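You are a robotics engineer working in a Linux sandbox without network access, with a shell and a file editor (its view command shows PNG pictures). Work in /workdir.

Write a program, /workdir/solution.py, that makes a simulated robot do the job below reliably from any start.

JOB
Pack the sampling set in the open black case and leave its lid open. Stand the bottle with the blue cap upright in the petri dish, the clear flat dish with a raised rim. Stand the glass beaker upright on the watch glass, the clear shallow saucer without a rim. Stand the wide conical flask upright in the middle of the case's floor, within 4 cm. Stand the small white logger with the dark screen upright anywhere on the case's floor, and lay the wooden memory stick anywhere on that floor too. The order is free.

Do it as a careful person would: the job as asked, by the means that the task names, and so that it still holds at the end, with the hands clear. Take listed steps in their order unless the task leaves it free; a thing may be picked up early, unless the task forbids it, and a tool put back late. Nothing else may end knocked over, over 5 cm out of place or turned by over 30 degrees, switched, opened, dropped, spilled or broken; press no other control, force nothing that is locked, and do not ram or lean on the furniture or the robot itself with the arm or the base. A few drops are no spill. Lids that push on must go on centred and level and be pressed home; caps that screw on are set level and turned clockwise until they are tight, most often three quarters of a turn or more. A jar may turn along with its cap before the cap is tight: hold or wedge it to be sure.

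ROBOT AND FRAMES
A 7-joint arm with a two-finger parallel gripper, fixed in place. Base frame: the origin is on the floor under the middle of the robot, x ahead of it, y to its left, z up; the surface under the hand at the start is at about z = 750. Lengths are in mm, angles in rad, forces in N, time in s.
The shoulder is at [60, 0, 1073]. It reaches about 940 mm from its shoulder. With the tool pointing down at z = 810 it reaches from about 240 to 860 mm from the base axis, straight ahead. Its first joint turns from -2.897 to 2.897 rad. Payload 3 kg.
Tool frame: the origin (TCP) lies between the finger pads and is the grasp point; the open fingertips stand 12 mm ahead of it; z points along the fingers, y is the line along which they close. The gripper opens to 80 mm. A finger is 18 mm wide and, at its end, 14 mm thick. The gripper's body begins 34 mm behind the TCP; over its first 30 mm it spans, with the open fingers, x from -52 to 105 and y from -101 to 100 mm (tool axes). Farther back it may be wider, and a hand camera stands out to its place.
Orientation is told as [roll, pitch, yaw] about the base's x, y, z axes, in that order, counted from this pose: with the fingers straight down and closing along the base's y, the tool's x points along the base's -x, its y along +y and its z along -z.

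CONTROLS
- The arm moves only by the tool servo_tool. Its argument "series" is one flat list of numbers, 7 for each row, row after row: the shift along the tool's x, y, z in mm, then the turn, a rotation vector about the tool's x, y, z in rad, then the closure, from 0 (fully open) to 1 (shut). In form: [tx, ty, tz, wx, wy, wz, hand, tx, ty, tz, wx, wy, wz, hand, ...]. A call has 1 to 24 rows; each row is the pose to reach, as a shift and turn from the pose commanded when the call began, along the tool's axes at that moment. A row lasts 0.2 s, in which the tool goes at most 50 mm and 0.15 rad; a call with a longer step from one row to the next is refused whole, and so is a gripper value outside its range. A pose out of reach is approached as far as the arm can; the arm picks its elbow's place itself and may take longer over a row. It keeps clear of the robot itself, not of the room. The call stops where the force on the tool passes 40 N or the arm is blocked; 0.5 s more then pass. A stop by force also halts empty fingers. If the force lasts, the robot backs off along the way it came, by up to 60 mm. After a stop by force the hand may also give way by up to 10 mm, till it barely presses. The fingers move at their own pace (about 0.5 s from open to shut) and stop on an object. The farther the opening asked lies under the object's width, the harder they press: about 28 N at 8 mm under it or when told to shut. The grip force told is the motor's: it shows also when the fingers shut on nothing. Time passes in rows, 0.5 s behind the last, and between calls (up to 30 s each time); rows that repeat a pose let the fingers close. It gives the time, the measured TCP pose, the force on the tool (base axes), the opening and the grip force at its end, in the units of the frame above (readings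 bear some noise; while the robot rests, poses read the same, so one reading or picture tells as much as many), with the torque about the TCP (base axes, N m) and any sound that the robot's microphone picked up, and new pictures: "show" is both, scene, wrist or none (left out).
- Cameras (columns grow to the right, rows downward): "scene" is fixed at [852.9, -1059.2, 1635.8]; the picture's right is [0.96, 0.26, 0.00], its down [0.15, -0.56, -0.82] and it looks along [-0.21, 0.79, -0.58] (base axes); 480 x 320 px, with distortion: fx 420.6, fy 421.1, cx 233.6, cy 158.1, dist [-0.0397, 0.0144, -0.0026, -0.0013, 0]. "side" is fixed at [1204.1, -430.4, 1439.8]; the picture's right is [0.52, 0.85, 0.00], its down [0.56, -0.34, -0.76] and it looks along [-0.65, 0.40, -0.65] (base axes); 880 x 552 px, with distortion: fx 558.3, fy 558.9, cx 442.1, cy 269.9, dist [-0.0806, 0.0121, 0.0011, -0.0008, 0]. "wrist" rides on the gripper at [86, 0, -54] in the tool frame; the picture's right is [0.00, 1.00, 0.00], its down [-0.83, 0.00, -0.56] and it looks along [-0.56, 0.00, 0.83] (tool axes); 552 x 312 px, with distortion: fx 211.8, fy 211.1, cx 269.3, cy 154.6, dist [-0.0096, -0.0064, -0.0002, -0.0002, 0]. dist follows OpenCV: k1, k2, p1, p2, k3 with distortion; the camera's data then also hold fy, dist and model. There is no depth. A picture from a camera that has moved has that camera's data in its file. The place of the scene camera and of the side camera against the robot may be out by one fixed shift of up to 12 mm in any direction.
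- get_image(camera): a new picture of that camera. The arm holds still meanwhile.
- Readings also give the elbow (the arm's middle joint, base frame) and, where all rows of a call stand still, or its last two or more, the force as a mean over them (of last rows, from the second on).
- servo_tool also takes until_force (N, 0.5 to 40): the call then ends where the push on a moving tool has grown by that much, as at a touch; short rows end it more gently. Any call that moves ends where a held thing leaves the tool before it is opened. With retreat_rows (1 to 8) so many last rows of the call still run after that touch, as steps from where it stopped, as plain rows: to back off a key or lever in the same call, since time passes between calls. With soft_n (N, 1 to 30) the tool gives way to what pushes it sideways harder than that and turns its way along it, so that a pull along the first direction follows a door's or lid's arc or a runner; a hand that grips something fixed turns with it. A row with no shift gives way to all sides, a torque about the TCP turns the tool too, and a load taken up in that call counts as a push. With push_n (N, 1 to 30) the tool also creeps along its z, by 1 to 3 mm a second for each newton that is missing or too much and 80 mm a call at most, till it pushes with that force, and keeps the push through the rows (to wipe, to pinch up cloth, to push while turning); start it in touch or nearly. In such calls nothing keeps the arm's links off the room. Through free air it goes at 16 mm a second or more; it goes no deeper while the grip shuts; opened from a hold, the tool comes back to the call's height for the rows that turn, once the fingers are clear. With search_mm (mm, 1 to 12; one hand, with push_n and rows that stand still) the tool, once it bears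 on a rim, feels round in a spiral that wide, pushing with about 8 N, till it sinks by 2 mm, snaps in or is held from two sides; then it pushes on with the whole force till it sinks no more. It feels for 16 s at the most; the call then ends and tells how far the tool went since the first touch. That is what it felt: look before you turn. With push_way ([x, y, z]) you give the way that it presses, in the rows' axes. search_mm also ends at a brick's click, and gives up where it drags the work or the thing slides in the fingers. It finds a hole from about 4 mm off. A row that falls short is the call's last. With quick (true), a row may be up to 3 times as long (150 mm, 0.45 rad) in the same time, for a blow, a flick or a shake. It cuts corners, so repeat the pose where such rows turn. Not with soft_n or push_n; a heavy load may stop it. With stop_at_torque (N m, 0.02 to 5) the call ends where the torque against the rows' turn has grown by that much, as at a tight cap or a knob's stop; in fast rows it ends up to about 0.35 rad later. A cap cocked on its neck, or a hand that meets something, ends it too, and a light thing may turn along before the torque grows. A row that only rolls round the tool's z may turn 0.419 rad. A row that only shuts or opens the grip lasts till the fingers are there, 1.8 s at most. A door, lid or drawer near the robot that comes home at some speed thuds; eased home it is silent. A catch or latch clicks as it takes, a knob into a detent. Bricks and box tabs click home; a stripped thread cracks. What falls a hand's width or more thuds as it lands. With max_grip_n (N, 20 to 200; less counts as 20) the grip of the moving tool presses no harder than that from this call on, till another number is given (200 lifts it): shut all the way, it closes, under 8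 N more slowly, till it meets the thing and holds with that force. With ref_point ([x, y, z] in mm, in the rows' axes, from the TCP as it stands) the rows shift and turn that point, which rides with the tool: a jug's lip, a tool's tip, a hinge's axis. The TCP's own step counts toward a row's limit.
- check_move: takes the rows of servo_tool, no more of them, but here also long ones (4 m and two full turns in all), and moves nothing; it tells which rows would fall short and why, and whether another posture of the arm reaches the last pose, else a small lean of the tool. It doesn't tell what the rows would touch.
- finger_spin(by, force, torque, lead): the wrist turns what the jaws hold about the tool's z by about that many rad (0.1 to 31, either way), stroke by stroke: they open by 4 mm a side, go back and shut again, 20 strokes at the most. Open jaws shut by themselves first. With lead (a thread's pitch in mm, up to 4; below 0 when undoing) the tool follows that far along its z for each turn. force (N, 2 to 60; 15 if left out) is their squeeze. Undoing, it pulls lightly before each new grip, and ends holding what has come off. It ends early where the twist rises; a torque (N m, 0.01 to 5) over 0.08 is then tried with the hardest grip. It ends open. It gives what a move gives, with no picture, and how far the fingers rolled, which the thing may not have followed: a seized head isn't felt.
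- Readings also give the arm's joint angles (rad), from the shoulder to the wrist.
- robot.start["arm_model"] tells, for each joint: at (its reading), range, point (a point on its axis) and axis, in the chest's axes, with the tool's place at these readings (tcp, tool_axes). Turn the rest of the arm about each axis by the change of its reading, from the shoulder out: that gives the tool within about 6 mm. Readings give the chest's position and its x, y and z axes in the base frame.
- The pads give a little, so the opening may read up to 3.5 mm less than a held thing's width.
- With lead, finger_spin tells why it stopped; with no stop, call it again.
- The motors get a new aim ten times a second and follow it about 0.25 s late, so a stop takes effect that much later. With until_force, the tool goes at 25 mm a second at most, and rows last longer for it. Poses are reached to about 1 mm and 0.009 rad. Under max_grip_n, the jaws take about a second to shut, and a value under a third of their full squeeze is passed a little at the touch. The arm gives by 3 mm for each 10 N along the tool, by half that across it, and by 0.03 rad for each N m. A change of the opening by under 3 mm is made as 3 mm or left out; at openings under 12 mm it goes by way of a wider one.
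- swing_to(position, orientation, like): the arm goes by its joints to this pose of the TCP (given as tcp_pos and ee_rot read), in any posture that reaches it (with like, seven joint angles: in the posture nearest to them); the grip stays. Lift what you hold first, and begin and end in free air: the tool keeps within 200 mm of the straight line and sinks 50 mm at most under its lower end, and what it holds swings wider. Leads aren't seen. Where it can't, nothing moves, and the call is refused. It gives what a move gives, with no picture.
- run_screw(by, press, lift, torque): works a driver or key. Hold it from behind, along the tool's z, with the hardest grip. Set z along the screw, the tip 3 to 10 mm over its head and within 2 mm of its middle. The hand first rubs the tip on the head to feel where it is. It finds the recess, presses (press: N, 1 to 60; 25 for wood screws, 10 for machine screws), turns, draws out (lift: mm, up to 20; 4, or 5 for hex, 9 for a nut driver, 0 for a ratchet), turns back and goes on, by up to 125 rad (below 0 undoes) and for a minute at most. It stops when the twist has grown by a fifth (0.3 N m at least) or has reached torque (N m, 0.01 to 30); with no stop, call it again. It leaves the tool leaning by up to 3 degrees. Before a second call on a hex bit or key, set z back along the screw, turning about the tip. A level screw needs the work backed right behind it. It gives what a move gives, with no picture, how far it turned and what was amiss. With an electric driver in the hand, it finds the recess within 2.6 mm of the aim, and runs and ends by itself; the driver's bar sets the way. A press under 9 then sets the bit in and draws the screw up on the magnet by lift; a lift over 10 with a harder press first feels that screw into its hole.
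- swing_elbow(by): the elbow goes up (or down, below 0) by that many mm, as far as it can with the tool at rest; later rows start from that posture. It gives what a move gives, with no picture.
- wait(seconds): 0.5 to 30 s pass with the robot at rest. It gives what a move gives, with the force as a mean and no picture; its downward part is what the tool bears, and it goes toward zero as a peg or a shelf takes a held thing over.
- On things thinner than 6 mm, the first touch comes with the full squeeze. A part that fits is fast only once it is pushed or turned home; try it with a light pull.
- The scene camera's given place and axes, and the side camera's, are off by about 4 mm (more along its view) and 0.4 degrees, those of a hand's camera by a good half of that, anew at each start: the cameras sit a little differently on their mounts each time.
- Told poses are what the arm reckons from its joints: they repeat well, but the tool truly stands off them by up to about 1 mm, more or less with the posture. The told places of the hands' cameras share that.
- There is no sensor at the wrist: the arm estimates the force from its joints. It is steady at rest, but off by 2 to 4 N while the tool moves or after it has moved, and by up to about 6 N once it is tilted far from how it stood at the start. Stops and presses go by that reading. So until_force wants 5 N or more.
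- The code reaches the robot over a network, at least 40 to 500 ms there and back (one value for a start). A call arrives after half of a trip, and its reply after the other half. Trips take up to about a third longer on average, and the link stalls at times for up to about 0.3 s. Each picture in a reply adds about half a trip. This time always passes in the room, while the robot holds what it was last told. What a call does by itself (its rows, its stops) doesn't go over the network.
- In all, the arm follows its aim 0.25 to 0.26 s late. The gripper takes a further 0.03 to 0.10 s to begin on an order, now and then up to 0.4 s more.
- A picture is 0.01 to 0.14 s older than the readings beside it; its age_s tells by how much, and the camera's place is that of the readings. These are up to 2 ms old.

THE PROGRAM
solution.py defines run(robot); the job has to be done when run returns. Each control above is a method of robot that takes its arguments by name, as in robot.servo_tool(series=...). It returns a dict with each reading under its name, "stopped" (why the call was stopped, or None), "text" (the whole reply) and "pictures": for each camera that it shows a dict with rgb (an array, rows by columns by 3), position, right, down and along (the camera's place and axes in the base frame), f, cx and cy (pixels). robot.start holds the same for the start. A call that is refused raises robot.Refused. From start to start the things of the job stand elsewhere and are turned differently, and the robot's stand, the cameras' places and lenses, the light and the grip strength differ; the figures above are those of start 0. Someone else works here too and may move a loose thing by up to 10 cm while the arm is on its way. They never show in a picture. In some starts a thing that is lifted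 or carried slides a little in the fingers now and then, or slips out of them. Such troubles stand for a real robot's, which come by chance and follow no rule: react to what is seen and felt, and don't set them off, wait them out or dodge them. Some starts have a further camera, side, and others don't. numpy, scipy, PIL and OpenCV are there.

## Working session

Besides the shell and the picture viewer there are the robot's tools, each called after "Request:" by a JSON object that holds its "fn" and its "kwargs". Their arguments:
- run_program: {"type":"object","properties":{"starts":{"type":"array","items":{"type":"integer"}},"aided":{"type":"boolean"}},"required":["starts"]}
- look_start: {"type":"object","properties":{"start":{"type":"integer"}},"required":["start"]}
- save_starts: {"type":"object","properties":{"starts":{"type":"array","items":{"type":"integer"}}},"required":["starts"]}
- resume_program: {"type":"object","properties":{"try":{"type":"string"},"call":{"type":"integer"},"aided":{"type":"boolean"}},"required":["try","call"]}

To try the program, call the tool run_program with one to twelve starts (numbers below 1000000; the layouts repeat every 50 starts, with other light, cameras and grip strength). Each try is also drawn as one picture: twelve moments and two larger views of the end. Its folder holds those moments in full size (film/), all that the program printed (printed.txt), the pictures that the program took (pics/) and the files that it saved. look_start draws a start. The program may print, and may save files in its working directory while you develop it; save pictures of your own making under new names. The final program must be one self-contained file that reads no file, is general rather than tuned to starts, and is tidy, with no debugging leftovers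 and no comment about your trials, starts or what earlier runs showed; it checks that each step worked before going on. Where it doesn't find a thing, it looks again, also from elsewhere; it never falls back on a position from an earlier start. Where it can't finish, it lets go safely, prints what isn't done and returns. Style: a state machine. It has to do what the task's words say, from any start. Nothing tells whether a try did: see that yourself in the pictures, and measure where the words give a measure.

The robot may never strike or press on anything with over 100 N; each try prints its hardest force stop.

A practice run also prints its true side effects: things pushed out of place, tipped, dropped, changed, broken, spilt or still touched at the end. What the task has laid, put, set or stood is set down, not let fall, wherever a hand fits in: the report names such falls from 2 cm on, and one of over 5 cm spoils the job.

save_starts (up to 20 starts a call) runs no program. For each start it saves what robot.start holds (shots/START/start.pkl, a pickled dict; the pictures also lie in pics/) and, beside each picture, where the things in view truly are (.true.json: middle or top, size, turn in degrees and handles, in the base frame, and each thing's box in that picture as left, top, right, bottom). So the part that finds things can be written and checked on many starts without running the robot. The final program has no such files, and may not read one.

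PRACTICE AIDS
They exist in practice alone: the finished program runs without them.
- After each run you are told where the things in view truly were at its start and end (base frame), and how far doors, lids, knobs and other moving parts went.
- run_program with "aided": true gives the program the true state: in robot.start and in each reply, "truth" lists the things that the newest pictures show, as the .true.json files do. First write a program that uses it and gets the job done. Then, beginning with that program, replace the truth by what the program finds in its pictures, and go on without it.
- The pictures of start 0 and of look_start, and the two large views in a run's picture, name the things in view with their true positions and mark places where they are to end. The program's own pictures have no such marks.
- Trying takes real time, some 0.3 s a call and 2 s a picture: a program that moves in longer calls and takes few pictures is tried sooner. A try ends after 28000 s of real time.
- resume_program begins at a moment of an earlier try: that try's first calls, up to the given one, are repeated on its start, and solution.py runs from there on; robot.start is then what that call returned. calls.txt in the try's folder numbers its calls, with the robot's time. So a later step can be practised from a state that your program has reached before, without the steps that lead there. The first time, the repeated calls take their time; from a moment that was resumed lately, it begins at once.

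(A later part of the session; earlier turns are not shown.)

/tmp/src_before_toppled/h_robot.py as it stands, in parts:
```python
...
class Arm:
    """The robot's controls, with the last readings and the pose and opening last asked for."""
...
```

```bash
cd /workdir && cat src/b_shapes.py src/f_plan.py
```

```text
# ---------------------------------------------------------------- solids

class Block:
    """A box between two corners, given in some frame."""

    def __init__(self, low, high, frame=np.eye(4)):
        low, high = np.array(low, float), np.array(high, float)
        self.half = (high - low) / 2
        self.frame = frame @ pose(at=(low + high) / 2)

    def placed(self, frame):
        return Block(-self.half, self.half, frame @ self.frame)

    def local(self, points):
        return (points - self.frame[:3, 3]) @ self.frame[:3, :3]

    def distance(self, points):
        p = self.local(points)
        a, b, c = (np.abs(p[..., k]) - self.half[k] for k in range(3))
        outside = np.sqrt(np.maximum(a, 0) ** 2 + np.maximum(b, 0) ** 2 + np.maximum(c, 0) ** 2)
        return outside + np.minimum(np.maximum(np.maximum(a, b), c), 0)

    def hides(self, eye, points):
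        """Whether the block lies between the eye and each point."""
        a = self.local(eye)
        way = self.local(points) - a
        way = np.where(np.abs(way) < 1e-6, 1e-6, way)
        near, far = (-self.half - a) / way, (self.half - a) / way
        enter, leave = np.minimum(near, far).max(-1), np.maximum(near, far).min(-1)
        return (enter < leave) & (leave > 0) & (enter < 1)


class Cone(Block):
    """A round solid about a frame's z, from one height and radius to another."""

    def __init__(self, z0, z1, r0, r1, frame=np.eye(4)):
        wide = max(r0, r1)
        super().__init__((-wide, -wide, z0), (wide, wide, z1), frame)
        self.radii = r0, r1

    def placed(self, frame):
        return Cone(-self.half[2], self.half[2], *self.radii, frame @ self.frame)

    def distance(self, points):
        p = self.local(points)
        slope = (self.radii[1] - self.radii[0]) / (2 * self.half[2])
        radius = np.mean(self.radii) + slope * np.clip(p[..., 2], -self.half[2], self.half[2])
        a = (np.hypot(p[..., 0], p[..., 1]) - radius) / np.hypot(1, slope)
        b = np.abs(p[..., 2]) - self.half[2]
        return np.hypot(np.maximum(a, 0), np.maximum(b, 0)) + np.minimum(np.maximum(a, b), 0)

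    def hides(self, eye, points):
        return self.distance(eye + np.multiply.outer(np.linspace(0, 1, 40), points - eye)).min(0) < 0


def placed(solids, frame):
    return [s.placed(frame) for s in solids]


def above(solids, level):
    """Those of the solids that rise over the level, and over the floor of the case."""
    return [s for s in solids if s.frame[2, 3] + s.half[2] > max(level, FLOOR_LEVEL) + 1]


def clearance(centres, radii, solids, cap=40.0):
    """The least gap, up to cap, between each set of balls (..., n, 3) and the solids."""
    gap = np.full(centres.shape[:-2], cap)
    if not centres.size:
        return gap
    middle = centres.mean(-2)
    spread = (np.linalg.norm(centres - middle[..., None, :], axis=-1) + radii).max(-1)
    for solid in solids:
        near = solid.distance(middle) - spread < gap
        if near.any():
            gap[near] = np.minimum(gap[near], (solid.distance(centres[near]) - radii).min(-1))
    return gap


def ring(radius, z, count=48):
    angle = np.arange(count) * 2 * np.pi / count
    return np.column_stack([radius * np.cos(angle), radius * np.sin(angle), np.full(count, float(z))])


def rounded(half_x, half_y, radius, *levels):
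    """The corners of a slab with rounded upright edges."""
    arc = ring(radius, 0, 24) @ turn(2, 1e-3).T
    plan = arc + np.sign(arc) * (half_x - radius, half_y - radius, 0)
    plan = np.vstack([plan, plan * (1, -1, 1), plan * (-1, 1, 1)])
    return np.vstack([plan + z * UP for z in levels])


def segment(a, b, count):
    return np.linspace(np.array(a, float), np.array(b, float), count)


# ---------------------------------------------------------------- sizes of the furniture and the case

BENCH_Z = 750.0
BENCH = Block((-2000, -2000, -100), (2000, 2000, 0), pose(at=(0, 0, BENCH_Z)))

# The workstation's frame lies on the bench at the computer's front left corner, y towards the wall.
COMPUTER_TOP = 96.0
COMPUTER = Block((0, 0, 0), (338, 298, COMPUTER_TOP))
KEYBOARD = Block((-223, -87, 0), (223, 87, 22), flat_pose(74, -119, 0, 0.025))
MONITOR = Block((-150, 0, 0), (480, 62, 385), pose(turn(0, -0.06), (0, 186, 180)))
MONITOR_FOOT = [Cone(COMPUTER_TOP, 107, r, r, pose(at=(182 + x, 195, 0)))
                for x, r in ((-45, 82), (-28, 94), (0, 101), (28, 94), (45, 82))]
PAPER_TAG = Block((120, 68, COMPUTER_TOP), (210, 195, 107))
ANALYSER = Block((-1100, -240, 0), (-350, 420, 460))
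WORKSTATION = [
    COMPUTER, MONITOR, *MONITOR_FOOT, ANALYSER,
    Block((-155, -212, 0), (303, -25, 28)),
    Block((300, -202, 0), (400, -22, 38)),
    Block((140, 215, 0), (205, 280, 300)),
    Block((-1100, -140, 460), (-330, 420, 900)),
    Block((-400, 30, 440), (-120, 420, 900)),
    Block((-1100, -180, 603), (-195, 420, 662)),
    Block((-400, 250, 0), (1200, 500, 1000)),
    Block((455, -560, 0), (1200, -140, 45)),
    Block((640, -560, 0), (1200, -140, 130)),
]

# The case's frame lies on the bench under its middle, y towards the hinge.
FLOOR_Z = 4.0
FLOOR_LEVEL = BENCH_Z + FLOOR_Z
CASE_BODY = Block((-145, -125, 0), (145, 125, 40))
CASE_WALLS = [Block((-145, -125, 0), (145, -119, 40)), Block((-145, 119, 0), (145, 125, 40)),
              Block((-145, -125, 0), (-139, 125, 40)), Block((139, -125, 0), (145, 125, 40))]
CASE_FLOOR = Block((-145, -125, -20), (145, 125, FLOOR_Z))
HINGE = pose(turn(0, np.radians(-100)), (0, 125, 58))
LID = Block((-145, -250, -18), (145, 0, 0), HINGE)
LID_CATCH = Block((-40, -262, -18), (40, -250, 0), HINGE)


# ---------------------------------------------------------------- planning moves

TRUNK = [Cone(-400, 130, 105, 105, pose(at=SHOULDER)), Block((-260, -190, 0), (190, 190, 745))]
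HAND_CORNERS = np.vstack([balls(grid([0], [-76, 76], [-98, -60]), 30), PALM_BALLS[-3:-2]])
ARM_SLACK = 8.0
SAFE_LEVEL = BENCH_Z + 175
POSTURE_SEEDS = np.vstack([grid([0, 0.6, -0.6, 1.2, -1.2], [1]), grid([0, 0.7, -0.7], [-1])])
LONGEST_SWING = np.array([1.0, 0.9, 1.0, 0.9, 1.4, 1.2, 2.0])


def straight(*stances, count=5):
    """Evenly spaced stances along the lines through the given ones, without the first."""
    share = np.linspace(0, 1, count + 1)[1:, None]
    return np.concatenate([a[..., None, :] + share * (b - a)[..., None, :]
                           for a, b in zip(stances, stances[1:])], -2)


def crowding(gap, least):
    """The cost of coming that close to something; below the least gap it is endless."""
    return np.where(gap < least, np.inf, 10 / np.maximum(gap + 2, 1))


def best_of(costs, count):
    order = np.argsort(costs)[:count]
    return order[np.isfinite(costs[order])]


class Space:
    """The room as it stands for a hand with some opening, and with a thing held by some stance."""

    def __init__(self, solids, opening, kind=None, held=None):
        self.solids, self.cover, self.upright = list(solids), hand_balls(opening), None
        if kind is not None:
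            thing = inverse(stance_pose(held))
            self.cover = np.vstack([self.cover, balls(apply(thing, kind.cover[:, :3]), kind.cover[:, 3])])
            self.upright = thing[:3, 2]

    def tool_gap(self, tools):
        return clearance(apply(tools, self.cover[:, :3]), self.cover[:, 3], self.solids + TRUNK)

    def hand_gap(self, stances):
        return self.tool_gap(stance_pose(stances))

    def arm_gap(self, frames):
        """How far the arm stays from the room and from its own hand."""
        corners = apply(inverse(frames[..., 4, :, :]) @ frames[..., 7, :, :], HAND_CORNERS[:, :3])
        forearm = ARM_BALLS[4]
        apart = np.linalg.norm(corners[..., None, :] - forearm[:, :3], axis=-1) - HAND_CORNERS[:, 3:] - forearm[:, 3]
        return np.minimum(clearance(*arm_balls(frames), self.solids, 40 + ARM_SLACK) - ARM_SLACK, apart.min((-1, -2)) + 10)

    def gap(self, joints):
        frames = link_frames(joints)
        return np.minimum(self.arm_gap(frames), self.tool_gap(frames[..., 7, :, :]))

    def arm_cost(self, joints):
        """The cost of postures, for nearness to the room, to the joints' limits and to a straight or flipped wrist."""
        slack = np.minimum(joints - JOINT_LOW, JOINT_HIGH - joints).min(-1)
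        return (crowding(self.arm_gap(link_frames(joints)), 2) + 0.04 / (slack + 0.03)
                + 0.03 / (np.abs(joints[..., 5]) + 0.02) + 0.5 * (joints[..., 5] < 0) + 0.1 * np.abs(joints[..., 2]))

    def posture_cost(self, stances):
        """The cost of the most natural posture that reaches each stance; endless if there is none."""
        cost = np.full(len(stances), np.inf)
        goals = stance_pose(stances)
        near = np.linalg.norm(goals[:, :3, 3] - 207 * goals[:, :3, 2] - SHOULDER, axis=1) < 805
        for seed in POSTURE_SEEDS:
            todo = np.flatnonzero(near & np.isinf(cost))
            if len(todo):
                joints, reached = natural_joints(goals[todo], *seed)
                cost[todo[reached]] = self.arm_cost(joints[reached])
        return cost

    def follow(self, joints, paths):
        """The postures in which the arm ends these paths of stances, and the worst cost on the way."""
        joints = np.array(np.broadcast_to(joints, (len(paths), 7)))
        cost = np.zeros(len(paths))
        for k in range(paths.shape[1]):
            alive = np.flatnonzero(np.isfinite(cost))
            if len(alive):
                after, reached = solve_joints(stance_pose(paths[alive, k]), joints[alive], 8)
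                smooth = np.abs(after - joints[alive]).max(1) < 0.4
                joints[alive] = after
                cost[alive] = np.where(reached & smooth, np.maximum(cost[alive], self.arm_cost(after)), np.inf)
        return joints, cost

    def entries(self, paths, costs, tightest=0):
        """Postures from which the arm can follow the paths: each one's path, joints and cost."""
        index = np.tile(np.arange(len(paths)), len(POSTURE_SEEDS))
        joints, reached = natural_joints(stance_pose(paths[index, tightest]), *np.repeat(POSTURE_SEEDS, len(paths), 0).T)
        index, joints = index[reached], joints[reached]
        first, before = self.follow(joints, paths[index, tightest::-1])
        after = self.follow(joints, paths[index, tightest:])[1]
        cost = costs[index] + np.maximum(before, after)
        keep = best_of(cost, 40)
        return index[keep], first[keep], cost[keep]

    def righted(self, tools):
        """The tool poses, turned as little as it takes to hold any load upright."""
        if self.upright is None:
            return tools
        lean = tools[:, :3, :3] @ self.upright
        axis = np.cross(lean, UP)
        axis *= (np.arccos(np.clip(lean[:, 2], -1, 1)) / (np.linalg.norm(axis, axis=1) + 1e-9))[:, None]
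        return pose(from_rotvec(axis) @ tools[:, :3, :3], tools[:, :3, 3])

    def stations(self, joints, goals, count, spread, random):
        """Free postures strewn about the ways from the joints to the goals, any load upright."""
        share = np.clip(random.uniform(-0.25, 1.25, (count, 1)), 0, 1)
        seeds = joints + share * (goals[random.integers(len(goals), size=count)] - joints)
        size = spread * random.uniform(0.1, 1, (count, 1))
        seeds = np.clip(seeds + size * random.normal(0, 0.15, (count, 7)) * LONGEST_SWING, JOINT_LOW, JOINT_HIGH)
        tools = tool_pose(seeds)
        inward = (tools[:, :3, 3] - SHOULDER) * (1, 1, 0) * random.uniform(-0.1, 0.3, (count, 1))
        shift = random.normal(0, 50, (count, 3)) + random.uniform(0, 280, (count, 1)) * UP - inward
        ends = np.tile(np.vstack([joints, goals]), (3, 1))
        rises = np.repeat([60, 110, 170], len(ends) // 3)[:, None] * UP
        tools = np.vstack([moved(tools, size * shift), moved(tool_pose(ends), rises)])
        found = solve_joints(self.righted(tools), np.vstack([seeds, ends]), 8)[0]
        for _ in range(3):
            found = solve_joints(self.righted(tool_pose(found)), found, 2)[0]
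        tools = tool_pose(found)
        return found[(np.abs(self.righted(tools) - tools).max((1, 2)) < 0.03) & (self.gap(found) > 20)]

    def swing_cost(self, a, b, gap_a, gap_b):
        """The cost of going by the joints from postures a to b, whose own gaps are given."""
        share = np.linspace(0, 1, 17)[1:-1, None]
        frames = link_frames(a[:, None] + share * (b - a)[:, None])
        tools, ends = frames[..., 7, :, :], tool_pose(np.stack([a, b], 1))[..., :3, 3]
        gap = np.minimum(self.arm_gap(frames), self.tool_gap(tools))
        away = np.linalg.norm(tools[..., None, :3, 3] - ends[:, None], axis=-1)
        least = np.minimum(18, (np.stack([gap_a, gap_b], 1)[:, None] - 2 + 0.1 * away).min(-1))
        bad = (ends[..., 2].min(1) - tools[..., 2, 3].min(1) > 35) | (away.sum(-1).max(1) > away[:, 0].sum(-1) + 90)
        if self.upright is not None:
            bad |= (tools[..., 2, :3] @ self.upright).min(1) < np.cos(0.17)
        return np.where(bad, np.inf, 3 * (crowding(gap, least) - crowding(40, 0)).mean(1))

    def skimming(self, nodes):
        """For each pair of postures, the cost of travelling low over the bench between them."""
        tools = tool_pose(nodes)
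        low = SAFE_LEVEL - (apply(tools, self.cover[:, :3])[..., 2] - self.cover[:, 3]).min(1)
        depth = np.mean([np.maximum(share * low[:, None] + (1 - share) * low, 0) for share in (0.1, 0.3, 0.5, 0.7, 0.9)], 0)
        return depth * np.linalg.norm(tools[:, None, :2, 3] - tools[:, :2, 3], axis=-1) / 4000

    def route(self, joints, goals, costs):
        """The postures through which the arm swings to the most worthwhile goal, and its index; or None."""
        random = np.random.default_rng(0)
        for count, spread in ((130, 1.0), (260, 1.6), (500, 2.0), (900, 1.4)) if len(goals) else ():
            likely = goals[best_of(costs + 0.4 * np.abs((goals - joints) / LONGEST_SWING).max(1), int(8 * spread))]
            way = self.search(np.vstack([joints, goals, self.stations(joints, likely, count, spread, random)]), costs)
            if way:
                return way
        return None

    def search(self, nodes, costs):
        """The cheapest way from the first node to one of those behind it that have costs, trying few swings."""
        gaps, goals = self.gap(nodes), np.arange(len(costs)) + 1
        apart = np.abs((nodes[:, None] - nodes) / LONGEST_SWING)
        hoped = np.where(apart.max(-1) < 1, 0.12 + 0.25 * np.linalg.norm(apart, axis=-1) ** 1.5, np.inf)
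        hoped += self.skimming(nodes)
        tried, found = np.isinf(hoped) | np.eye(len(nodes), dtype=bool), None
        for batch in (15, 30, 60, 120, 200, 300, 400, 500, 600, 700, 800):
            before = dijkstra(hoped, indices=0)
            after = (dijkstra(hoped, indices=goals) + costs[:, None]).min(0)
            if np.isinf(after[0]) or (found and found[0] < after[0] + 0.1 + batch / 250):
                break
            through = np.where(tried, np.inf, before[:, None] + hoped + after)
            i, j = np.unravel_index(best_of(through.ravel(), batch), through.shape)
            if len(i):
                hoped[i, j] = hoped[j, i] = hoped[i, j] + self.swing_cost(nodes[i], nodes[j], gaps[i], gaps[j])
                tried[i, j] = tried[j, i] = True
            length, previous = dijkstra(np.where(tried, hoped, np.inf), indices=0, return_predecessors=True)
            for goal in best_of(length[goals] + costs, 1):
                way = [goals[goal]]
                while previous[way[0]] > 0:
                    way.insert(0, previous[way[0]])
                found = length[goals[goal]] + costs[goal], nodes[way], goal
        return found and found[1:]
```

```bash
cd /workdir && cat src/c_view.py src/d_find.py src/d_more.py; cat build.py
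```

```text
# ---------------------------------------------------------------- pictures

def blur(image, sigma):
    return cv2.GaussianBlur(image, (0, 0), sigma)


def told_frame(picture):
    axes = np.array([picture[k] for k in ("right", "down", "along")]).T
    return pose(Rotation.from_matrix(axes).as_matrix(), picture["position"])


class View:
    """One picture with its camera, and the parts of it that the robot itself doesn't cover."""

    def __init__(self, picture, joints, opening, on_wrist_at=None):
        self.on_wrist = on_wrist_at is not None
        self.frame = on_wrist_at if self.on_wrist else told_frame(picture)
        self.focal = np.array([picture["f"], picture.get("fy", picture["f"])])
        self.centre = np.array([picture["cx"], picture["cy"]])
        self.dist = np.array(picture.get("dist", np.zeros(5)), float)
        self.rgb = np.asarray(picture["rgb"], np.float32)
        self.free = self.unmasked(link_frames(joints), opening)
        grey = self.rgb.mean(2)
        light = (grey > np.percentile(grey, 80)) & (grey < 250) & (self.free > 0)
        self.white = np.median(self.rgb[light], 0) if light.sum() > 50 else np.full(3, 200.0)
        self.white = (self.white * max(1.0, 150 / self.white.mean())).astype(np.float32)
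        self.grey = grey / self.white.mean()
        self.tone, self.shade = np.sqrt(self.grey + 0.02), np.log(self.grey + 0.08)
        red, green, blue = np.moveaxis(blur(self.rgb, 0.6) / self.white, 2, 0)
        self.blue = (blue - np.maximum(red, green)) / (blue + 0.08)
        self.wood = np.minimum(red - blue, 2.5 * np.minimum(green - blue, red - green)) / (red + 0.08)

    @property
    def eye(self):
        return self.frame[:3, 3]

    def unmasked(self, frames, opening):
        hand = hand_balls(opening)[:-3]
        centres, radii = apply(frames[7], hand[:, :3]), hand[:, 3] + 1.5
        if not self.on_wrist:
            arm, arm_radii = arm_balls(frames)
            trunk = np.vstack([segment(SHOULDER - 330 * UP, SHOULDER, 6), segment(SHOULDER, frames[2, :3, 3], 5)])
            centres = np.vstack([centres, arm, trunk])
            radii = np.concatenate([radii, arm_radii, np.full(len(trunk), 95.0)])
        free = np.ones(self.rgb.shape[:2], np.float32)
        depth = (centres - self.eye) @ self.frame[:3, 2]
        for pixel, radius, z in zip(self.project(centres), radii, depth):
            if z > 25 and pixel[0] > -5000:
                cv2.circle(free, tuple(int(v) for v in np.round(pixel)), int(radius * self.focal[0] / z + 1), 0, -1)
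        free[:2], free[-2:], free[:, :2], free[:, -2:] = 0, 0, 0, 0
        return free

    def project(self, points):
        """Pixels of the points; those well outside the lens's field land far off the picture."""
        p = (points - self.eye) @ self.frame[:3, :3]
        depth = np.maximum(p[..., 2], 1e-3)
        x, y = p[..., 0] / depth, p[..., 1] / depth
        r = x * x + y * y
        k1, k2, p1, p2, k3 = self.dist
        gain = 1 + r * (k1 + r * (k2 + r * k3))
        bent = np.stack([x * gain + 2 * p1 * x * y + p2 * (r + 2 * x * x),
                         y * gain + 2 * p2 * x * y + p1 * (r + 2 * y * y)], -1)
        return np.where((r < 3)[..., None], self.centre + self.focal * bent, -1e4)

    def on_level(self, pixels, z):
        """Where the pixels' rays meet the level z."""
        matrix = np.array([[self.focal[0], 0, self.centre[0]], [0, self.focal[1], self.centre[1]], [0, 0, 1]])
        flat = cv2.undistortPoints(np.asarray(pixels, float).reshape(-1, 1, 2), matrix, self.dist)[:, 0]
        rays = np.column_stack([flat, np.ones(len(flat))]) @ self.frame[:3, :3].T
        return self.eye + rays * ((z - self.eye[2]) / np.minimum(rays[:, 2], -1e-3))[:, None]

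    @staticmethod
    def read(image, pixels):
        """The image's values at the pixels (..., 2), zero outside."""
        flat = pixels.reshape(-1, 2).astype(np.float32)
        spare = 512 - len(flat) % 512
        rows = np.vstack([flat, np.zeros((spare, 2), np.float32)]).reshape(-1, 512, 2)
        values = cv2.remap(image, rows, None, cv2.INTER_LINEAR).reshape((-1,) + image.shape[2:])
        return values[:len(flat)].reshape(pixels.shape[:-1] + image.shape[2:])

    def sees(self, points, solids=(), pixels=None):
        """Which points lie in the picture, behind neither the robot nor one of the solids."""
        seen = self.read(self.free, self.project(points) if pixels is None else pixels) > 0.99
        for solid in solids:
            if seen.any():
                seen[seen] = ~solid.hides(self.eye, points[seen])
        return seen

    def darkness(self):
        return np.clip((0.62 - blur(self.grey, 0.8)) / 0.3, 0, 1)


class Chart:
    """A level grid of cells round a point, on which pictures are laid flat."""

    def __init__(self, middle, reach, cell):
        self.cell = cell
        steps = np.arange(-round(reach / cell), round(reach / cell) + 1) * cell
        self.xy = np.stack(np.meshgrid(middle[0] + steps, middle[1] + steps), -1)
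        self.shape = self.xy.shape[:2]

    def points(self, z):
        return np.dstack([self.xy, np.broadcast_to(z, self.shape)])

    def lay(self, view, image, z, solids=()):
        """The image as it falls on the level z, and the cells that the view sees."""
        points = self.points(z)
        pixels = view.project(points)
        return view.read(image, pixels), view.sees(points, solids, pixels).astype(np.float32)

    def shifts(self, layer, offsets):
        """For each offset, the layer's values at that offset from every cell."""
        steps = np.round(np.asarray(offsets)[:, :2] / self.cell).astype(int)
        pad = np.abs(steps).max()
        wide = np.pad(layer, pad)
        return [wide[y:y + self.shape[0], x:x + self.shape[1]] for x, y in steps + pad]

    def peaks(self, score, count=1, apart=0.0):
        """The cells and values of the highest scores, each that far from the better ones."""
        found = []
        for _ in range(count):
            at = np.unravel_index(np.argmax(score), self.shape)
            if score[at] > 0 or not found:
                found.append((at, float(score[at])))
                score = np.where(np.abs(self.xy - self.xy[at]).max(-1) < apart, 0, score) if count > 1 else score
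        return found


def search_pattern(views, pattern, chart, allowed, count=12):
    """The level poses at which a pattern of (points, weight) best matches the pictures' dark parts."""
    layers = {}
    maps = [view.darkness() - 0.5 for view in views]
    for z in {p[2] for points, _ in pattern for p in points}:
        laid = [chart.lay(view, image, BENCH_Z + z) for view, image in zip(views, maps)]
        layers[z] = sum(value * seen for value, seen in laid) / (sum(seen for _, seen in laid) + 0.5)
    found = []
    for yaw in np.radians(np.arange(0, 360, 5)):
        score = 0
        for points, weight in pattern:
            turned = points @ turn(2, yaw).T
            for z in set(points[:, 2]):
                score = score + sum(chart.shifts(layers[z], turned[points[:, 2] == z])) * weight / len(points)
        for at, value in chart.peaks(np.where(allowed(yaw), score, -np.inf)):
            found.append((value, flat_pose(*chart.xy[at], BENCH_Z, yaw)))
    return distinct(found, 20, 0.15, count)


def distinct(scored, apart, turned, count):
    """The best of the (score, frame) pairs, leaving out those close to a better one."""
    kept = []
    for score, frame in sorted(scored, key=lambda pair: -pair[0]):
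        if len(kept) < count and not any(np.linalg.norm(frame[:3, 3] - other[:3, 3]) < apart
                                         and np.abs(frame[:3, :3] - other[:3, :3]).max() < turned
                                         for _, other in kept):
            kept.append((score, frame))
    return kept


# ---------------------------------------------------------------- fitting outlines to pictures

def block_edges(block, eye, spacing=9.0):
    """Points on those edges of a block that face the eye: places, directions, and ways out of the block."""
    local_eye = block.local(eye)
    found = [np.zeros((0, 9))]
    for axis in range(3):
        i, j = (axis + 1) % 3, (axis + 2) % 3
        length = block.half[axis] - 4
        for si, sj in grid([-1, 1], [-1, 1]):
            if si * local_eye[i] > block.half[i] or sj * local_eye[j] > block.half[j]:
                rows = np.zeros((int(2 * length / spacing) + 2, 9))
                rows[:, axis], rows[:, 3 + axis] = np.linspace(-length, length, len(rows)), 1
                rows[:, [i, j]], rows[:, [6 + i, 6 + j]] = (si * block.half[i], sj * block.half[j]), (si, sj)
                found.append(rows)
    rows = np.vstack(found)
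    rot = block.frame[:3, :3]
    return apply(block.frame, rows[:, :3]), rows[:, 3:6] @ rot.T, rows[:, 6:] @ rot.T


def ring_edges(frame, radius, z, count=48):
    out = ring(1, 0, count) @ frame[:3, :3].T
    return apply(frame, ring(radius, z, count)), np.cross(frame[:3, 2], out), out


def outline(corners, eye, count=60):
    """Points along the outline of a convex body, as the eye sees it: places, directions and ways out."""
    rays = corners - eye
    flat = rays @ np.linalg.svd(rays.mean(0)[None])[2].T
    if np.ptp(np.sign(flat[:, 0])) or np.abs(flat[:, 0]).min() < 10:
        return np.zeros((3, 0, 3))
    flat = flat[:, 1:] / flat[:, :1]
    order = cv2.convexHull(flat.astype(np.float32), returnPoints=False)[:, 0]
    order = np.append(order, order[0])
    run = np.append(0, np.cumsum(np.linalg.norm(np.diff(flat[order], axis=0), axis=1)))
    side, share = np.divmod(np.interp((np.arange(count) + 0.5) / count * run[-1], run, np.arange(len(run))), 1)
    first, second = corners[order[side.astype(int)]], corners[order[side.astype(int) + 1]]
    points, along = first + share[:, None] * (second - first), unit(second - first)
    out = unit(np.cross(along, points - eye))
    return points, along, out * np.sign(((points - corners.mean(0)) * out).sum(1))[:, None]


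class Match:
    """For points on a model's edges, the pixels across each edge at which the picture shows it."""

    def __init__(self, view, edges, image, response, reach, solids=()):
        points, along, out = edges
        seen = view.sees(points + 0.5 * out, solids)
        points, along, out = points[seen], along[seen], out[seen]
        pixels = view.project(points)
        tangent = view.project(points + along) - pixels
        tangent /= np.linalg.norm(tangent, axis=1, keepdims=True) + 1e-9
        normal = tangent[:, ::-1] * (1, -1)
        normal *= np.where(((view.project(points + out) - pixels) * normal).sum(1) < 0, -1, 1)[:, None]
        steps = np.arange(-2 * reach - 6, 2 * reach + 7) / 2
        across = pixels[:, None] + steps[:, None] * normal[:, None]
        profile = np.mean([view.read(image, across + k * tangent[:, None]) for k in (-1.5, 0, 1.5)], 0)
        strength = response(profile) * (view.read(view.free, across) > 0.99)
        strength = (strength * (1 - 0.4 * (steps / reach) ** 2))[:, 5:-5]
        rows, best = np.arange(len(points)), np.argmax(strength[:, 1:-1], 1) + 1
        left, top, right = (strength[rows, best + k] for k in (-1, 0, 1))
        shift = steps[5:-5][best] + 0.25 * np.clip((left - right) / np.minimum(left - 2 * top + right, -1e-6), -1, 1)
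        self.view, self.points, self.normal = view, points, normal
        self.target = pixels + shift[:, None] * normal
        self.weight = np.clip(top, 0, 1) * (top >= np.maximum(left, right))

    def misses(self, change=np.eye(4)):
        """Pixels by which the points, once moved by the change, lie off what was seen."""
        return ((self.view.project(apply(change, self.points)) - self.target) * self.normal).sum(1)


def slid(profile, k):
    return np.roll(profile, -k, 1)


def step_up(scale):
    """Response to an edge where the image rises on the way out of the model."""
    return lambda p: (slid(p, 2) + slid(p, 3) - slid(p, -2) - slid(p, -3)) / (2 * scale)


def step_down(scale):
    return step_up(-scale)


def any_step(scale):
    return lambda p: np.abs(step_up(scale)(p))


def ridge(inner, middle, outer):
    """By how much the middle is darker or lighter than both its sides."""
    return np.maximum(np.minimum(inner, outer) - middle, middle - np.maximum(inner, outer))


def line(scale):
    """Response to a thin line."""
    return lambda p: ridge(slid(p, -5), (slid(p, -1) + p + slid(p, 1)) / 3, slid(p, 5)) / scale


def robust_step(misses, weight, spreads, soft):
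    """The parameter step that makes misses(step) small, with outliers played down."""
    spreads = np.asarray(spreads, float)
    base = misses(np.zeros(len(spreads)))
    jac = np.column_stack([(misses(1e-3 * row) - base) / 1e-3 for row in np.diag(spreads)])
    step = np.zeros(len(spreads))
    for k in range(6):
        w = weight / (1 + ((base + jac @ step) / (soft * (3 if k < 2 else 1))) ** 2)
        step = -np.linalg.solve(jac.T @ (jac * w[:, None]) + np.eye(len(step)), jac.T @ (w * base))
    return step * spreads


def nudge(frame, step):
    """The change that shifts a frame by step[:3] and turns it by step[3:], along and about its own axes."""
    return frame @ pose(from_rotvec(step[3:]), step[:3]) @ np.linalg.inv(frame)


LEVEL = (20, 20, 0, 0, 0, 0.2)
SLIDE = (20, 20, 0, 0, 0, 0)
SHIFT = (20, 20, 20, 0, 0, 0)
TUMBLE = (20, 20, 20, 0.15, 0.15, 0.15)
QUIVER = (1, 1, 1, 0.01, 0.01, 0.01)


def fit(frame, views, matcher, freedom, reaches):
    """Fit a model's frame to the views; also the share of its seen edge points that then agree."""
    free = np.flatnonzero(freedom)
    for reach in reaches:
        matches = [m for view in views for m in matcher(view, frame, reach)]
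        weight = np.concatenate([m.weight for m in matches] + [[]])
        if weight.sum() < 3:
            return frame, 0.0

        def change(step):
            return nudge(frame, np.bincount(free, step, 6))

        def misses(step):
            return np.concatenate([m.misses(change(step)) for m in matches])

        step = robust_step(misses, weight, np.array(freedom)[free], max(0.6, reach / 5))
        agreed = (weight * (np.abs(misses(step)) < 1.2)).sum() / (len(weight) + 10)
        frame = change(step) @ frame
    return frame, float(agreed)


PAD_CORNER = (10.0, 8.73, -5.4)


def camera_mount(picture, joints, tool, opening):
    """The hand camera's pose in the tool frame, set right by the edges of the dark finger pads."""
    view = View(picture, joints, opening, told_frame(picture))
    view.free[:] = 1
    x, y, z = PAD_CORNER
    run = np.linspace(2.5, 14, 7)
    rows = np.array([row for side in (1, -1) for d in run for row in (
        (x, side * (opening / 2 + y), z + d, 0, 0, 1, 0, side, 0),
        (x - d, side * (opening / 2 + y), z, 1, 0, 0, 0, side, 0))])
    edges = apply(tool, rows[:, :3]), rows[:, 3:6] @ tool[:3, :3].T, rows[:, 6:] @ tool[:3, :3].T
    told, fits = view.frame, []
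    for offset in grid([-7, 0, 7], [-7, 0, 7], [-18, -9, 0, 9, 18]):
        view.frame = told @ pose(at=offset)
        for reach in (14, 8, 4, 3):
            match = Match(view, edges, view.grey, step_up(0.2), reach)
            step = robust_step(lambda s: match.misses(inverse(nudge(view.frame, s))),
                               match.weight, (2, 2, 4, 0.004, 0.004, 0.004), max(0.5, reach / 6))
            view.frame = nudge(view.frame, step) @ view.frame
        fits.append(((match.weight / (1 + match.misses() ** 2)).mean() - np.linalg.norm(offset) / 300, view.frame))
    return inverse(tool) @ max(fits, key=lambda f: f[0])[1]


# ---------------------------------------------------------------- finding the workstation and the case

def rectangle(x0, y0, x1, y1, z, count=8):
    corners = [(x0, y0, z), (x1, y0, z), (x1, y1, z), (x0, y1, z), (x0, y0, z)]
    return np.vstack([segment(a, b, count + 1)[:-1] for a, b in zip(corners, corners[1:])])


def lid_points(xs, lengths):
    points = apply(HINGE, grid(xs, -np.array(lengths), [-9]))
    points[:, 2] = np.round(points[:, 2])
    return points


WORKSTATION_PATTERN = [
    (np.vstack([rectangle(-138, -195, 286, -44, 20), segment((-100, -119, 20), (250, -119, 20), 8)]), 1.0),
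    (grid([15, 90, 170, 250, 323], [15, 70, 130], [90]), 0.7),
    (np.vstack([segment((-175, -200, 0), (-175, 100, 0), 8), segment((-160, -230, 0), (150, -225, 0), 8),
                segment((-160, 5, 0), (-40, 5, 0), 4)]), -1.0),
    (grid([-290, -230], [-230, -120, 0, 120], [0]), -0.5),
]
CASE_PATTERN = [
    (np.vstack([rectangle(-133, -113, 133, 113, 20), grid([-60, 60], [-50, 30], [20])]), 1.0),
    (lid_points([-130, -60, 60, 130], [60, 150, 235]), 0.8),
    (np.vstack([segment((-170, 100, 20), (-170, -130, 20), 8), segment((-150, -150, 20), (150, -150, 20), 9),
                segment((170, 100, 20), (170, -130, 20), 8)]), -1.0),
    (np.vstack([lid_points([-170, 170], [60, 150, 235]), lid_points([-120, -60, 0, 60, 120], [280])]), -0.4),
]


WORKSTATION_HULLS = [grid([0, 336], [-2, 293], [4, COMPUTER_TOP]),
                     apply(KEYBOARD.frame, np.vstack([grid([-223, 223], [-87], [-8, -3]), grid([-223, 223], [87], [-8, 6])]))]
CASE_HULLS = [rounded(144, 124.5, 12.5, 10, 39), apply(HINGE, rounded(144, 124.5, 12.5, -17, -3) - (0, 125, 0))]


def dark_outline(hulls, blocks, others=()):
    """A matcher for the outlines of dark bodies, which fill the blocks, against the light bench."""
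    def matcher(view, frame, reach):
        return [Match(view, outline(apply(frame, hull), view.eye, 80), view.grey, step_up(0.3), reach,
                      placed(blocks[:k] + blocks[k + 1:], frame) + list(others)) for k, hull in enumerate(hulls)]
    return matcher


def best_dark_fit(views, guesses, matcher):
    """Of the scored guesses, the one that fits best: its frame and its share of agreeing edges."""
    fits = [(score, *fit(frame, views, matcher, LEVEL, (10, 6, 4))) for score, frame in guesses]
    return max(fits, key=lambda f: 0.5 * f[0] + f[2])[1:]


def find_workstation(views):
    chart = Chart((450, 0), 950, 12)

    def faces_robot(yaw):
        robot = -chart.xy @ turn(2, yaw)[:2, :2]
        return (robot[..., 1] < -350) & (np.linalg.norm(robot, axis=-1) < 1000)

    guesses = search_pattern(views, WORKSTATION_PATTERN, chart, faces_robot)
    return best_dark_fit(views, guesses, dark_outline(WORKSTATION_HULLS, [COMPUTER, KEYBOARD]))


def find_case(views, workstation):
    chart = Chart((450, 0), 900, 10)
    cells = chart.points(BENCH_Z + 10)
    room = np.min([s.distance(cells) for s in placed([KEYBOARD, COMPUTER, ANALYSER], workstation)], 0)
    allowed = (room > 110) & (np.abs(np.hypot(cells[..., 0], cells[..., 1]) - 650) < 300)
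    guesses = search_pattern(views, CASE_PATTERN, chart, lambda yaw: allowed)
    return best_dark_fit(views, guesses, dark_outline(CASE_HULLS, [CASE_BODY, LID]))


# ---------------------------------------------------------------- a black box that may stand in or by the case

BOX_LID = Block((-76, -43.5, -14), (76, 43.5, 14))
BOX_BODY = Block((-72.5, -40, -23), (72.5, 40, 23))
BODY_IN_LID = pose(at=(0, 0, -15))
BOX_LEAST = 0.58
LEVELS = np.arange(44, 141, 6.0)
CASE_EDGES = [rounded(144, 124.5, 12.5, 39), rounded(139, 119, 9, 39), rounded(138, 118, 9, 4), rounded(144, 124.5, 12.5, 8)]


def flat_slopes(view, chart, case):
    """The picture's slopes at each level and cell, scaled to 1 at a clear edge, and where they count."""
    unexplained = np.ones_like(view.free)
    for corners in CASE_EDGES:
        pixels = view.project(outline(apply(case, corners), view.eye, 100)[0])
        for a, b in zip(pixels, np.roll(pixels, 1, 0)):
            if min(a[0], b[0]) > -5000:
                cv2.line(unexplained, tuple(int(v) for v in a.round()), tuple(int(v) for v in b.round()), 0, 3)
    layers = np.dstack([blur(view.shade, 1.0), unexplained])
    laid = [chart.lay(view, layers, BENCH_Z + z, [LID.placed(case)]) for z in LEVELS]
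    seen = np.array([cv2.erode(mask, np.ones((3, 3))) * flat[..., 1] for flat, mask in laid])
    dy, dx = np.gradient(np.array([flat[..., 0] for flat, _ in laid]), axis=(1, 2))
    size = np.hypot(dx, dy) + 1e-6
    rise = (chart.xy - view.eye[:2]) / (view.eye[2] - BENCH_Z - LEVELS)[:, None, None, None]
    strength = np.clip(size / 0.04 - 0.25, 0, 1)
    strength *= np.clip(3 - 3 * np.array([blur(layer, 3.5) for layer in strength]), 0, 1) * seen
    return dx / size, dy / size, ((dx * rise[..., 0] + dy * rise[..., 1]) / size).astype(np.float32), strength, seen


def box_guesses(views, case):
    """Poses of the box's lid whose top edges the views support, with the box lying flat or on its long side."""
    chart, pad = Chart(case[:2, 3], 330, 3.5), np.array([30, 30, 4])
    slopes = [flat_slopes(view, chart, case) for view in views]
    sights = np.maximum(sum(s[4] for s in slopes) + 0.3, 2)

    def votes(way):
        way = way.astype(np.float32)
        total = sum(strength * np.maximum(1 - 7 * (x * way[0] + y * way[1] + z * way[2]) ** 2, 0)
                    for x, y, z, strength, _ in slopes)
        return np.pad((total / sights) ** 1.5, pad[::-1, None])

    def mean_along(volume, ends, count, level):
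        steps = np.round(segment(*ends, count) / (chart.cell, chart.cell, 6)).astype(int) + pad
        return sum(volume[z + level, y:y + chart.shape[0], x:x + chart.shape[1]] for x, y, z in steps) / count

    found, near_case = [], CASE_BODY.placed(case).distance(chart.points(BENCH_Z)) < 120
    for heading in np.radians(np.arange(0, 180, 5)):
        across = votes(turn(2, heading)[:, 1])
        for pitch in np.radians([-14, 0, 14]):
            rot = turn(2, heading) @ turn(1, pitch)
            along = votes(rot[:, 0])
            for half, height, rolls in ((43.5, 49, [0]), (14, 87, [QUARTER, -QUARTER])):
                foot = LEVELS - height * np.cos(pitch) - 76 * abs(np.sin(pitch))
                for level in np.flatnonzero((np.abs(foot - 7) < 9) | ((np.abs(foot - 40) < 6) & (pitch == 0))):
                    score = sum(mean_along(along, grid([-66, 66], [s * half], [0]) @ rot.T, 6, level)
                                + 0.6 * mean_along(across, grid([75 * s], [6 - half, half - 6], [0]) @ rot.T, 3, level)
                                for s in (1, -1))
                    found += [(value, pose(rot, (*chart.xy[at], BENCH_Z + LEVELS[level])) @ pose(turn(0, roll), (0, 0, half - 57.5)))
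                              for at, value in chart.peaks(score * near_case) for roll in rolls]
    return distinct(found, 10, 0.15, 30)


def block_matcher(block, solids):
    return lambda view, frame, reach: [
        Match(view, block_edges(block.placed(frame), view.eye), view.shade, any_step(0.12), reach, solids)]


def fit_box(lid, views, solids):
    """The box's lid and body as blocks fitted to the views, and how well they agree."""
    base = lid @ BODY_IN_LID
    for reaches in ((8, 5), (4, 3)):
        lid, top = fit(lid, views, block_matcher(BOX_LID, solids + [BOX_BODY.placed(base)]), TUMBLE, reaches)
        base, low = fit(lid @ BODY_IN_LID, views, block_matcher(BOX_BODY, solids + [BOX_LID.placed(lid)]), QUIVER, reaches)
    return [BOX_LID.placed(lid), BOX_BODY.placed(base)], 0.75 * top + 0.25 * low


def find_box(views, case):
    """The box's blocks, or none if it isn't about the case, and how well the best guess agrees with the views."""
    solids = placed(CASE_WALLS + [LID], case)
    blocks, agreed = max((fit_box(lid, views, solids) for _, lid in box_guesses(views, case)), key=lambda f: f[1])
    return (blocks if agreed > BOX_LEAST else []), agreed
import glob,sys
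def source(): return ''.join(open(f).read() for f in sorted(glob.glob('/workdir/src/*.py')))
if __name__=='__main__':
    s=source()
    for extra in sys.argv[1:]: s+='\n\n'+open(extra).read()
    open('/workdir/solution.py','w').write(s)
```

```bash
cd /workdir; cat lib.py | head -60; python build.py && awk 'length>120' solution.py | wc -l; awk 'length>130' solution.py | wc -l; python -m pyflakes solution.py 2>&1 | head; ls shots | wc -l
```

```text
import build,time,sys,os
from util import *
exec(compile(build.source(),'all','exec'))
np.set_printoptions(suppress=True,linewidth=200,precision=2)
def sviews(s,cams=('scene','side','wrist')):
    d=start(s);return [View(d['pictures'][c],np.array(d['joint angles']),d['opening'],told_frame(d['pictures'][c]) if c=='wrist' else None) for c in cams]
def wrap(a): return (a+np.pi)%(2*np.pi)-np.pi
def truecase(s):
    c,a=casepose(truth(s));return flat_pose(c[0],c[1],750,a)
def rtool(r): return pose(Rotation.from_euler("xyz", r["ee_rot"]).as_matrix() @ TOOL_DOWN, r["tcp_pos"])
def shots(run,tags=None):
    "pictures of a recorded run: dicts with view, tag, truth, tool, opening, n"
    log=pickle.load(open(f'/workdir/runs/{run}/log.pkl','rb'));out=[];last=None;r=log[0][2];T={}
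    M=camera_mount(r['pictures']['wrist'],np.array(r['joint angles']),rtool(r),r['opening'])
    for n,(name,args,r,tag) in enumerate(log):
        if 'time' in r: last=r
        T={**T,**{t['name']:t for t in r.get('truth',[])}}
        for c,p in (r.get('pictures') or {}).items():
            if tags and not any((tag or 'start').endswith(t) for t in tags): continue
            v=View(p,np.array(last['joint angles']),last['opening'],rtool(last)@M if c=='wrist' else None)
            out.append(dict(view=v,cam=c,tag=tag or 'start',truth={t['name']:t for t in r.get('truth',[])},all=T,n=n,opening=last['opening'],joints=np.array(last['joint angles']),tool=rtool(last)))
    return out
def bgr(v,g=.7): return np.ascontiguousarray(gam(v.rgb[...,::-1].astype(np.uint8),g))
def runs(*pre): return [r for r in sorted(os.listdir('/workdir/runs')) if r[:3] in pre and os.path.exists(f'/workdir/runs/{r}/log.pkl')]
def tc(S):
    for sh in S:
        if 'tool case' in sh['truth']:
            t=sh['truth']['tool case'];c=t.get('centre',t.get('top'));return flat_pose(c[0],c[1],750,np.radians(t['yaw']))
def tframe(t): return flat_pose(*t['centre'][:2],t['foot_top_z'][0],np.radians(t['yaw']))
def alltruth(s):
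    T={}
    for k in (s%50,s%50+50):
        if os.path.exists(f'/workdir/shots/{k}'): T={**truth(k),**T}
    return T
def truews(s,T=None):
    T={**alltruth(s),**(T or {})}
    if 'space key' in T:
        k=np.array(T['space key']['centre']);a=0 if k[1]>400 else -np.pi/4
        return flat_pose(*(k-turn(2,a)@[355-360,424-582,0])[:2],750,a)
KN={k.name:k for k in PACKING_ORDER+[WHITE_STICK,PETRI,WATCH_GLASS,BOX]}
def lworld(run,tag=None,i=-1):
    "World as the program knew it when it entered a state"
    W=pickle.load(open(f'/workdir/runs/{run}/worlds.pkl','rb'));d=[x for x in W if tag is None or x['tag'].startswith(tag)][i];w=World()
    w.workstation,w.case,w.spots,w.packed,w.unseen=d['ws'],d['case'],{KN[k]:v for k,v in d['spots'].items()},{KN[k] for k in d['packed']},[]
    w.box=[Block(-h,h,f) for h,f in d['box']]
    w.toppled={KN[k]:v for k,v in d.get('toppled',{}).items()};w.fallen=set(w.toppled);w.returning=set(w.toppled)
    if w.box: w.spots[BOX]=Footprint(w.box).spot
    return w,d
33
4
python3.13: No module named pyflakes
60
```

```bash
cd /workdir && cat > x/noside.py <<'EOF'
# practice only: as if there were no side camera
_views_in=Arm.views_in
Arm.views_in=lambda self,reply:_views_in(self,{'pictures':{k:v for k,v in reply['pictures'].items() if k!='side'}})
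EOF
python build.py x/noside.py x/dev.py
```

```text
(no output)
```

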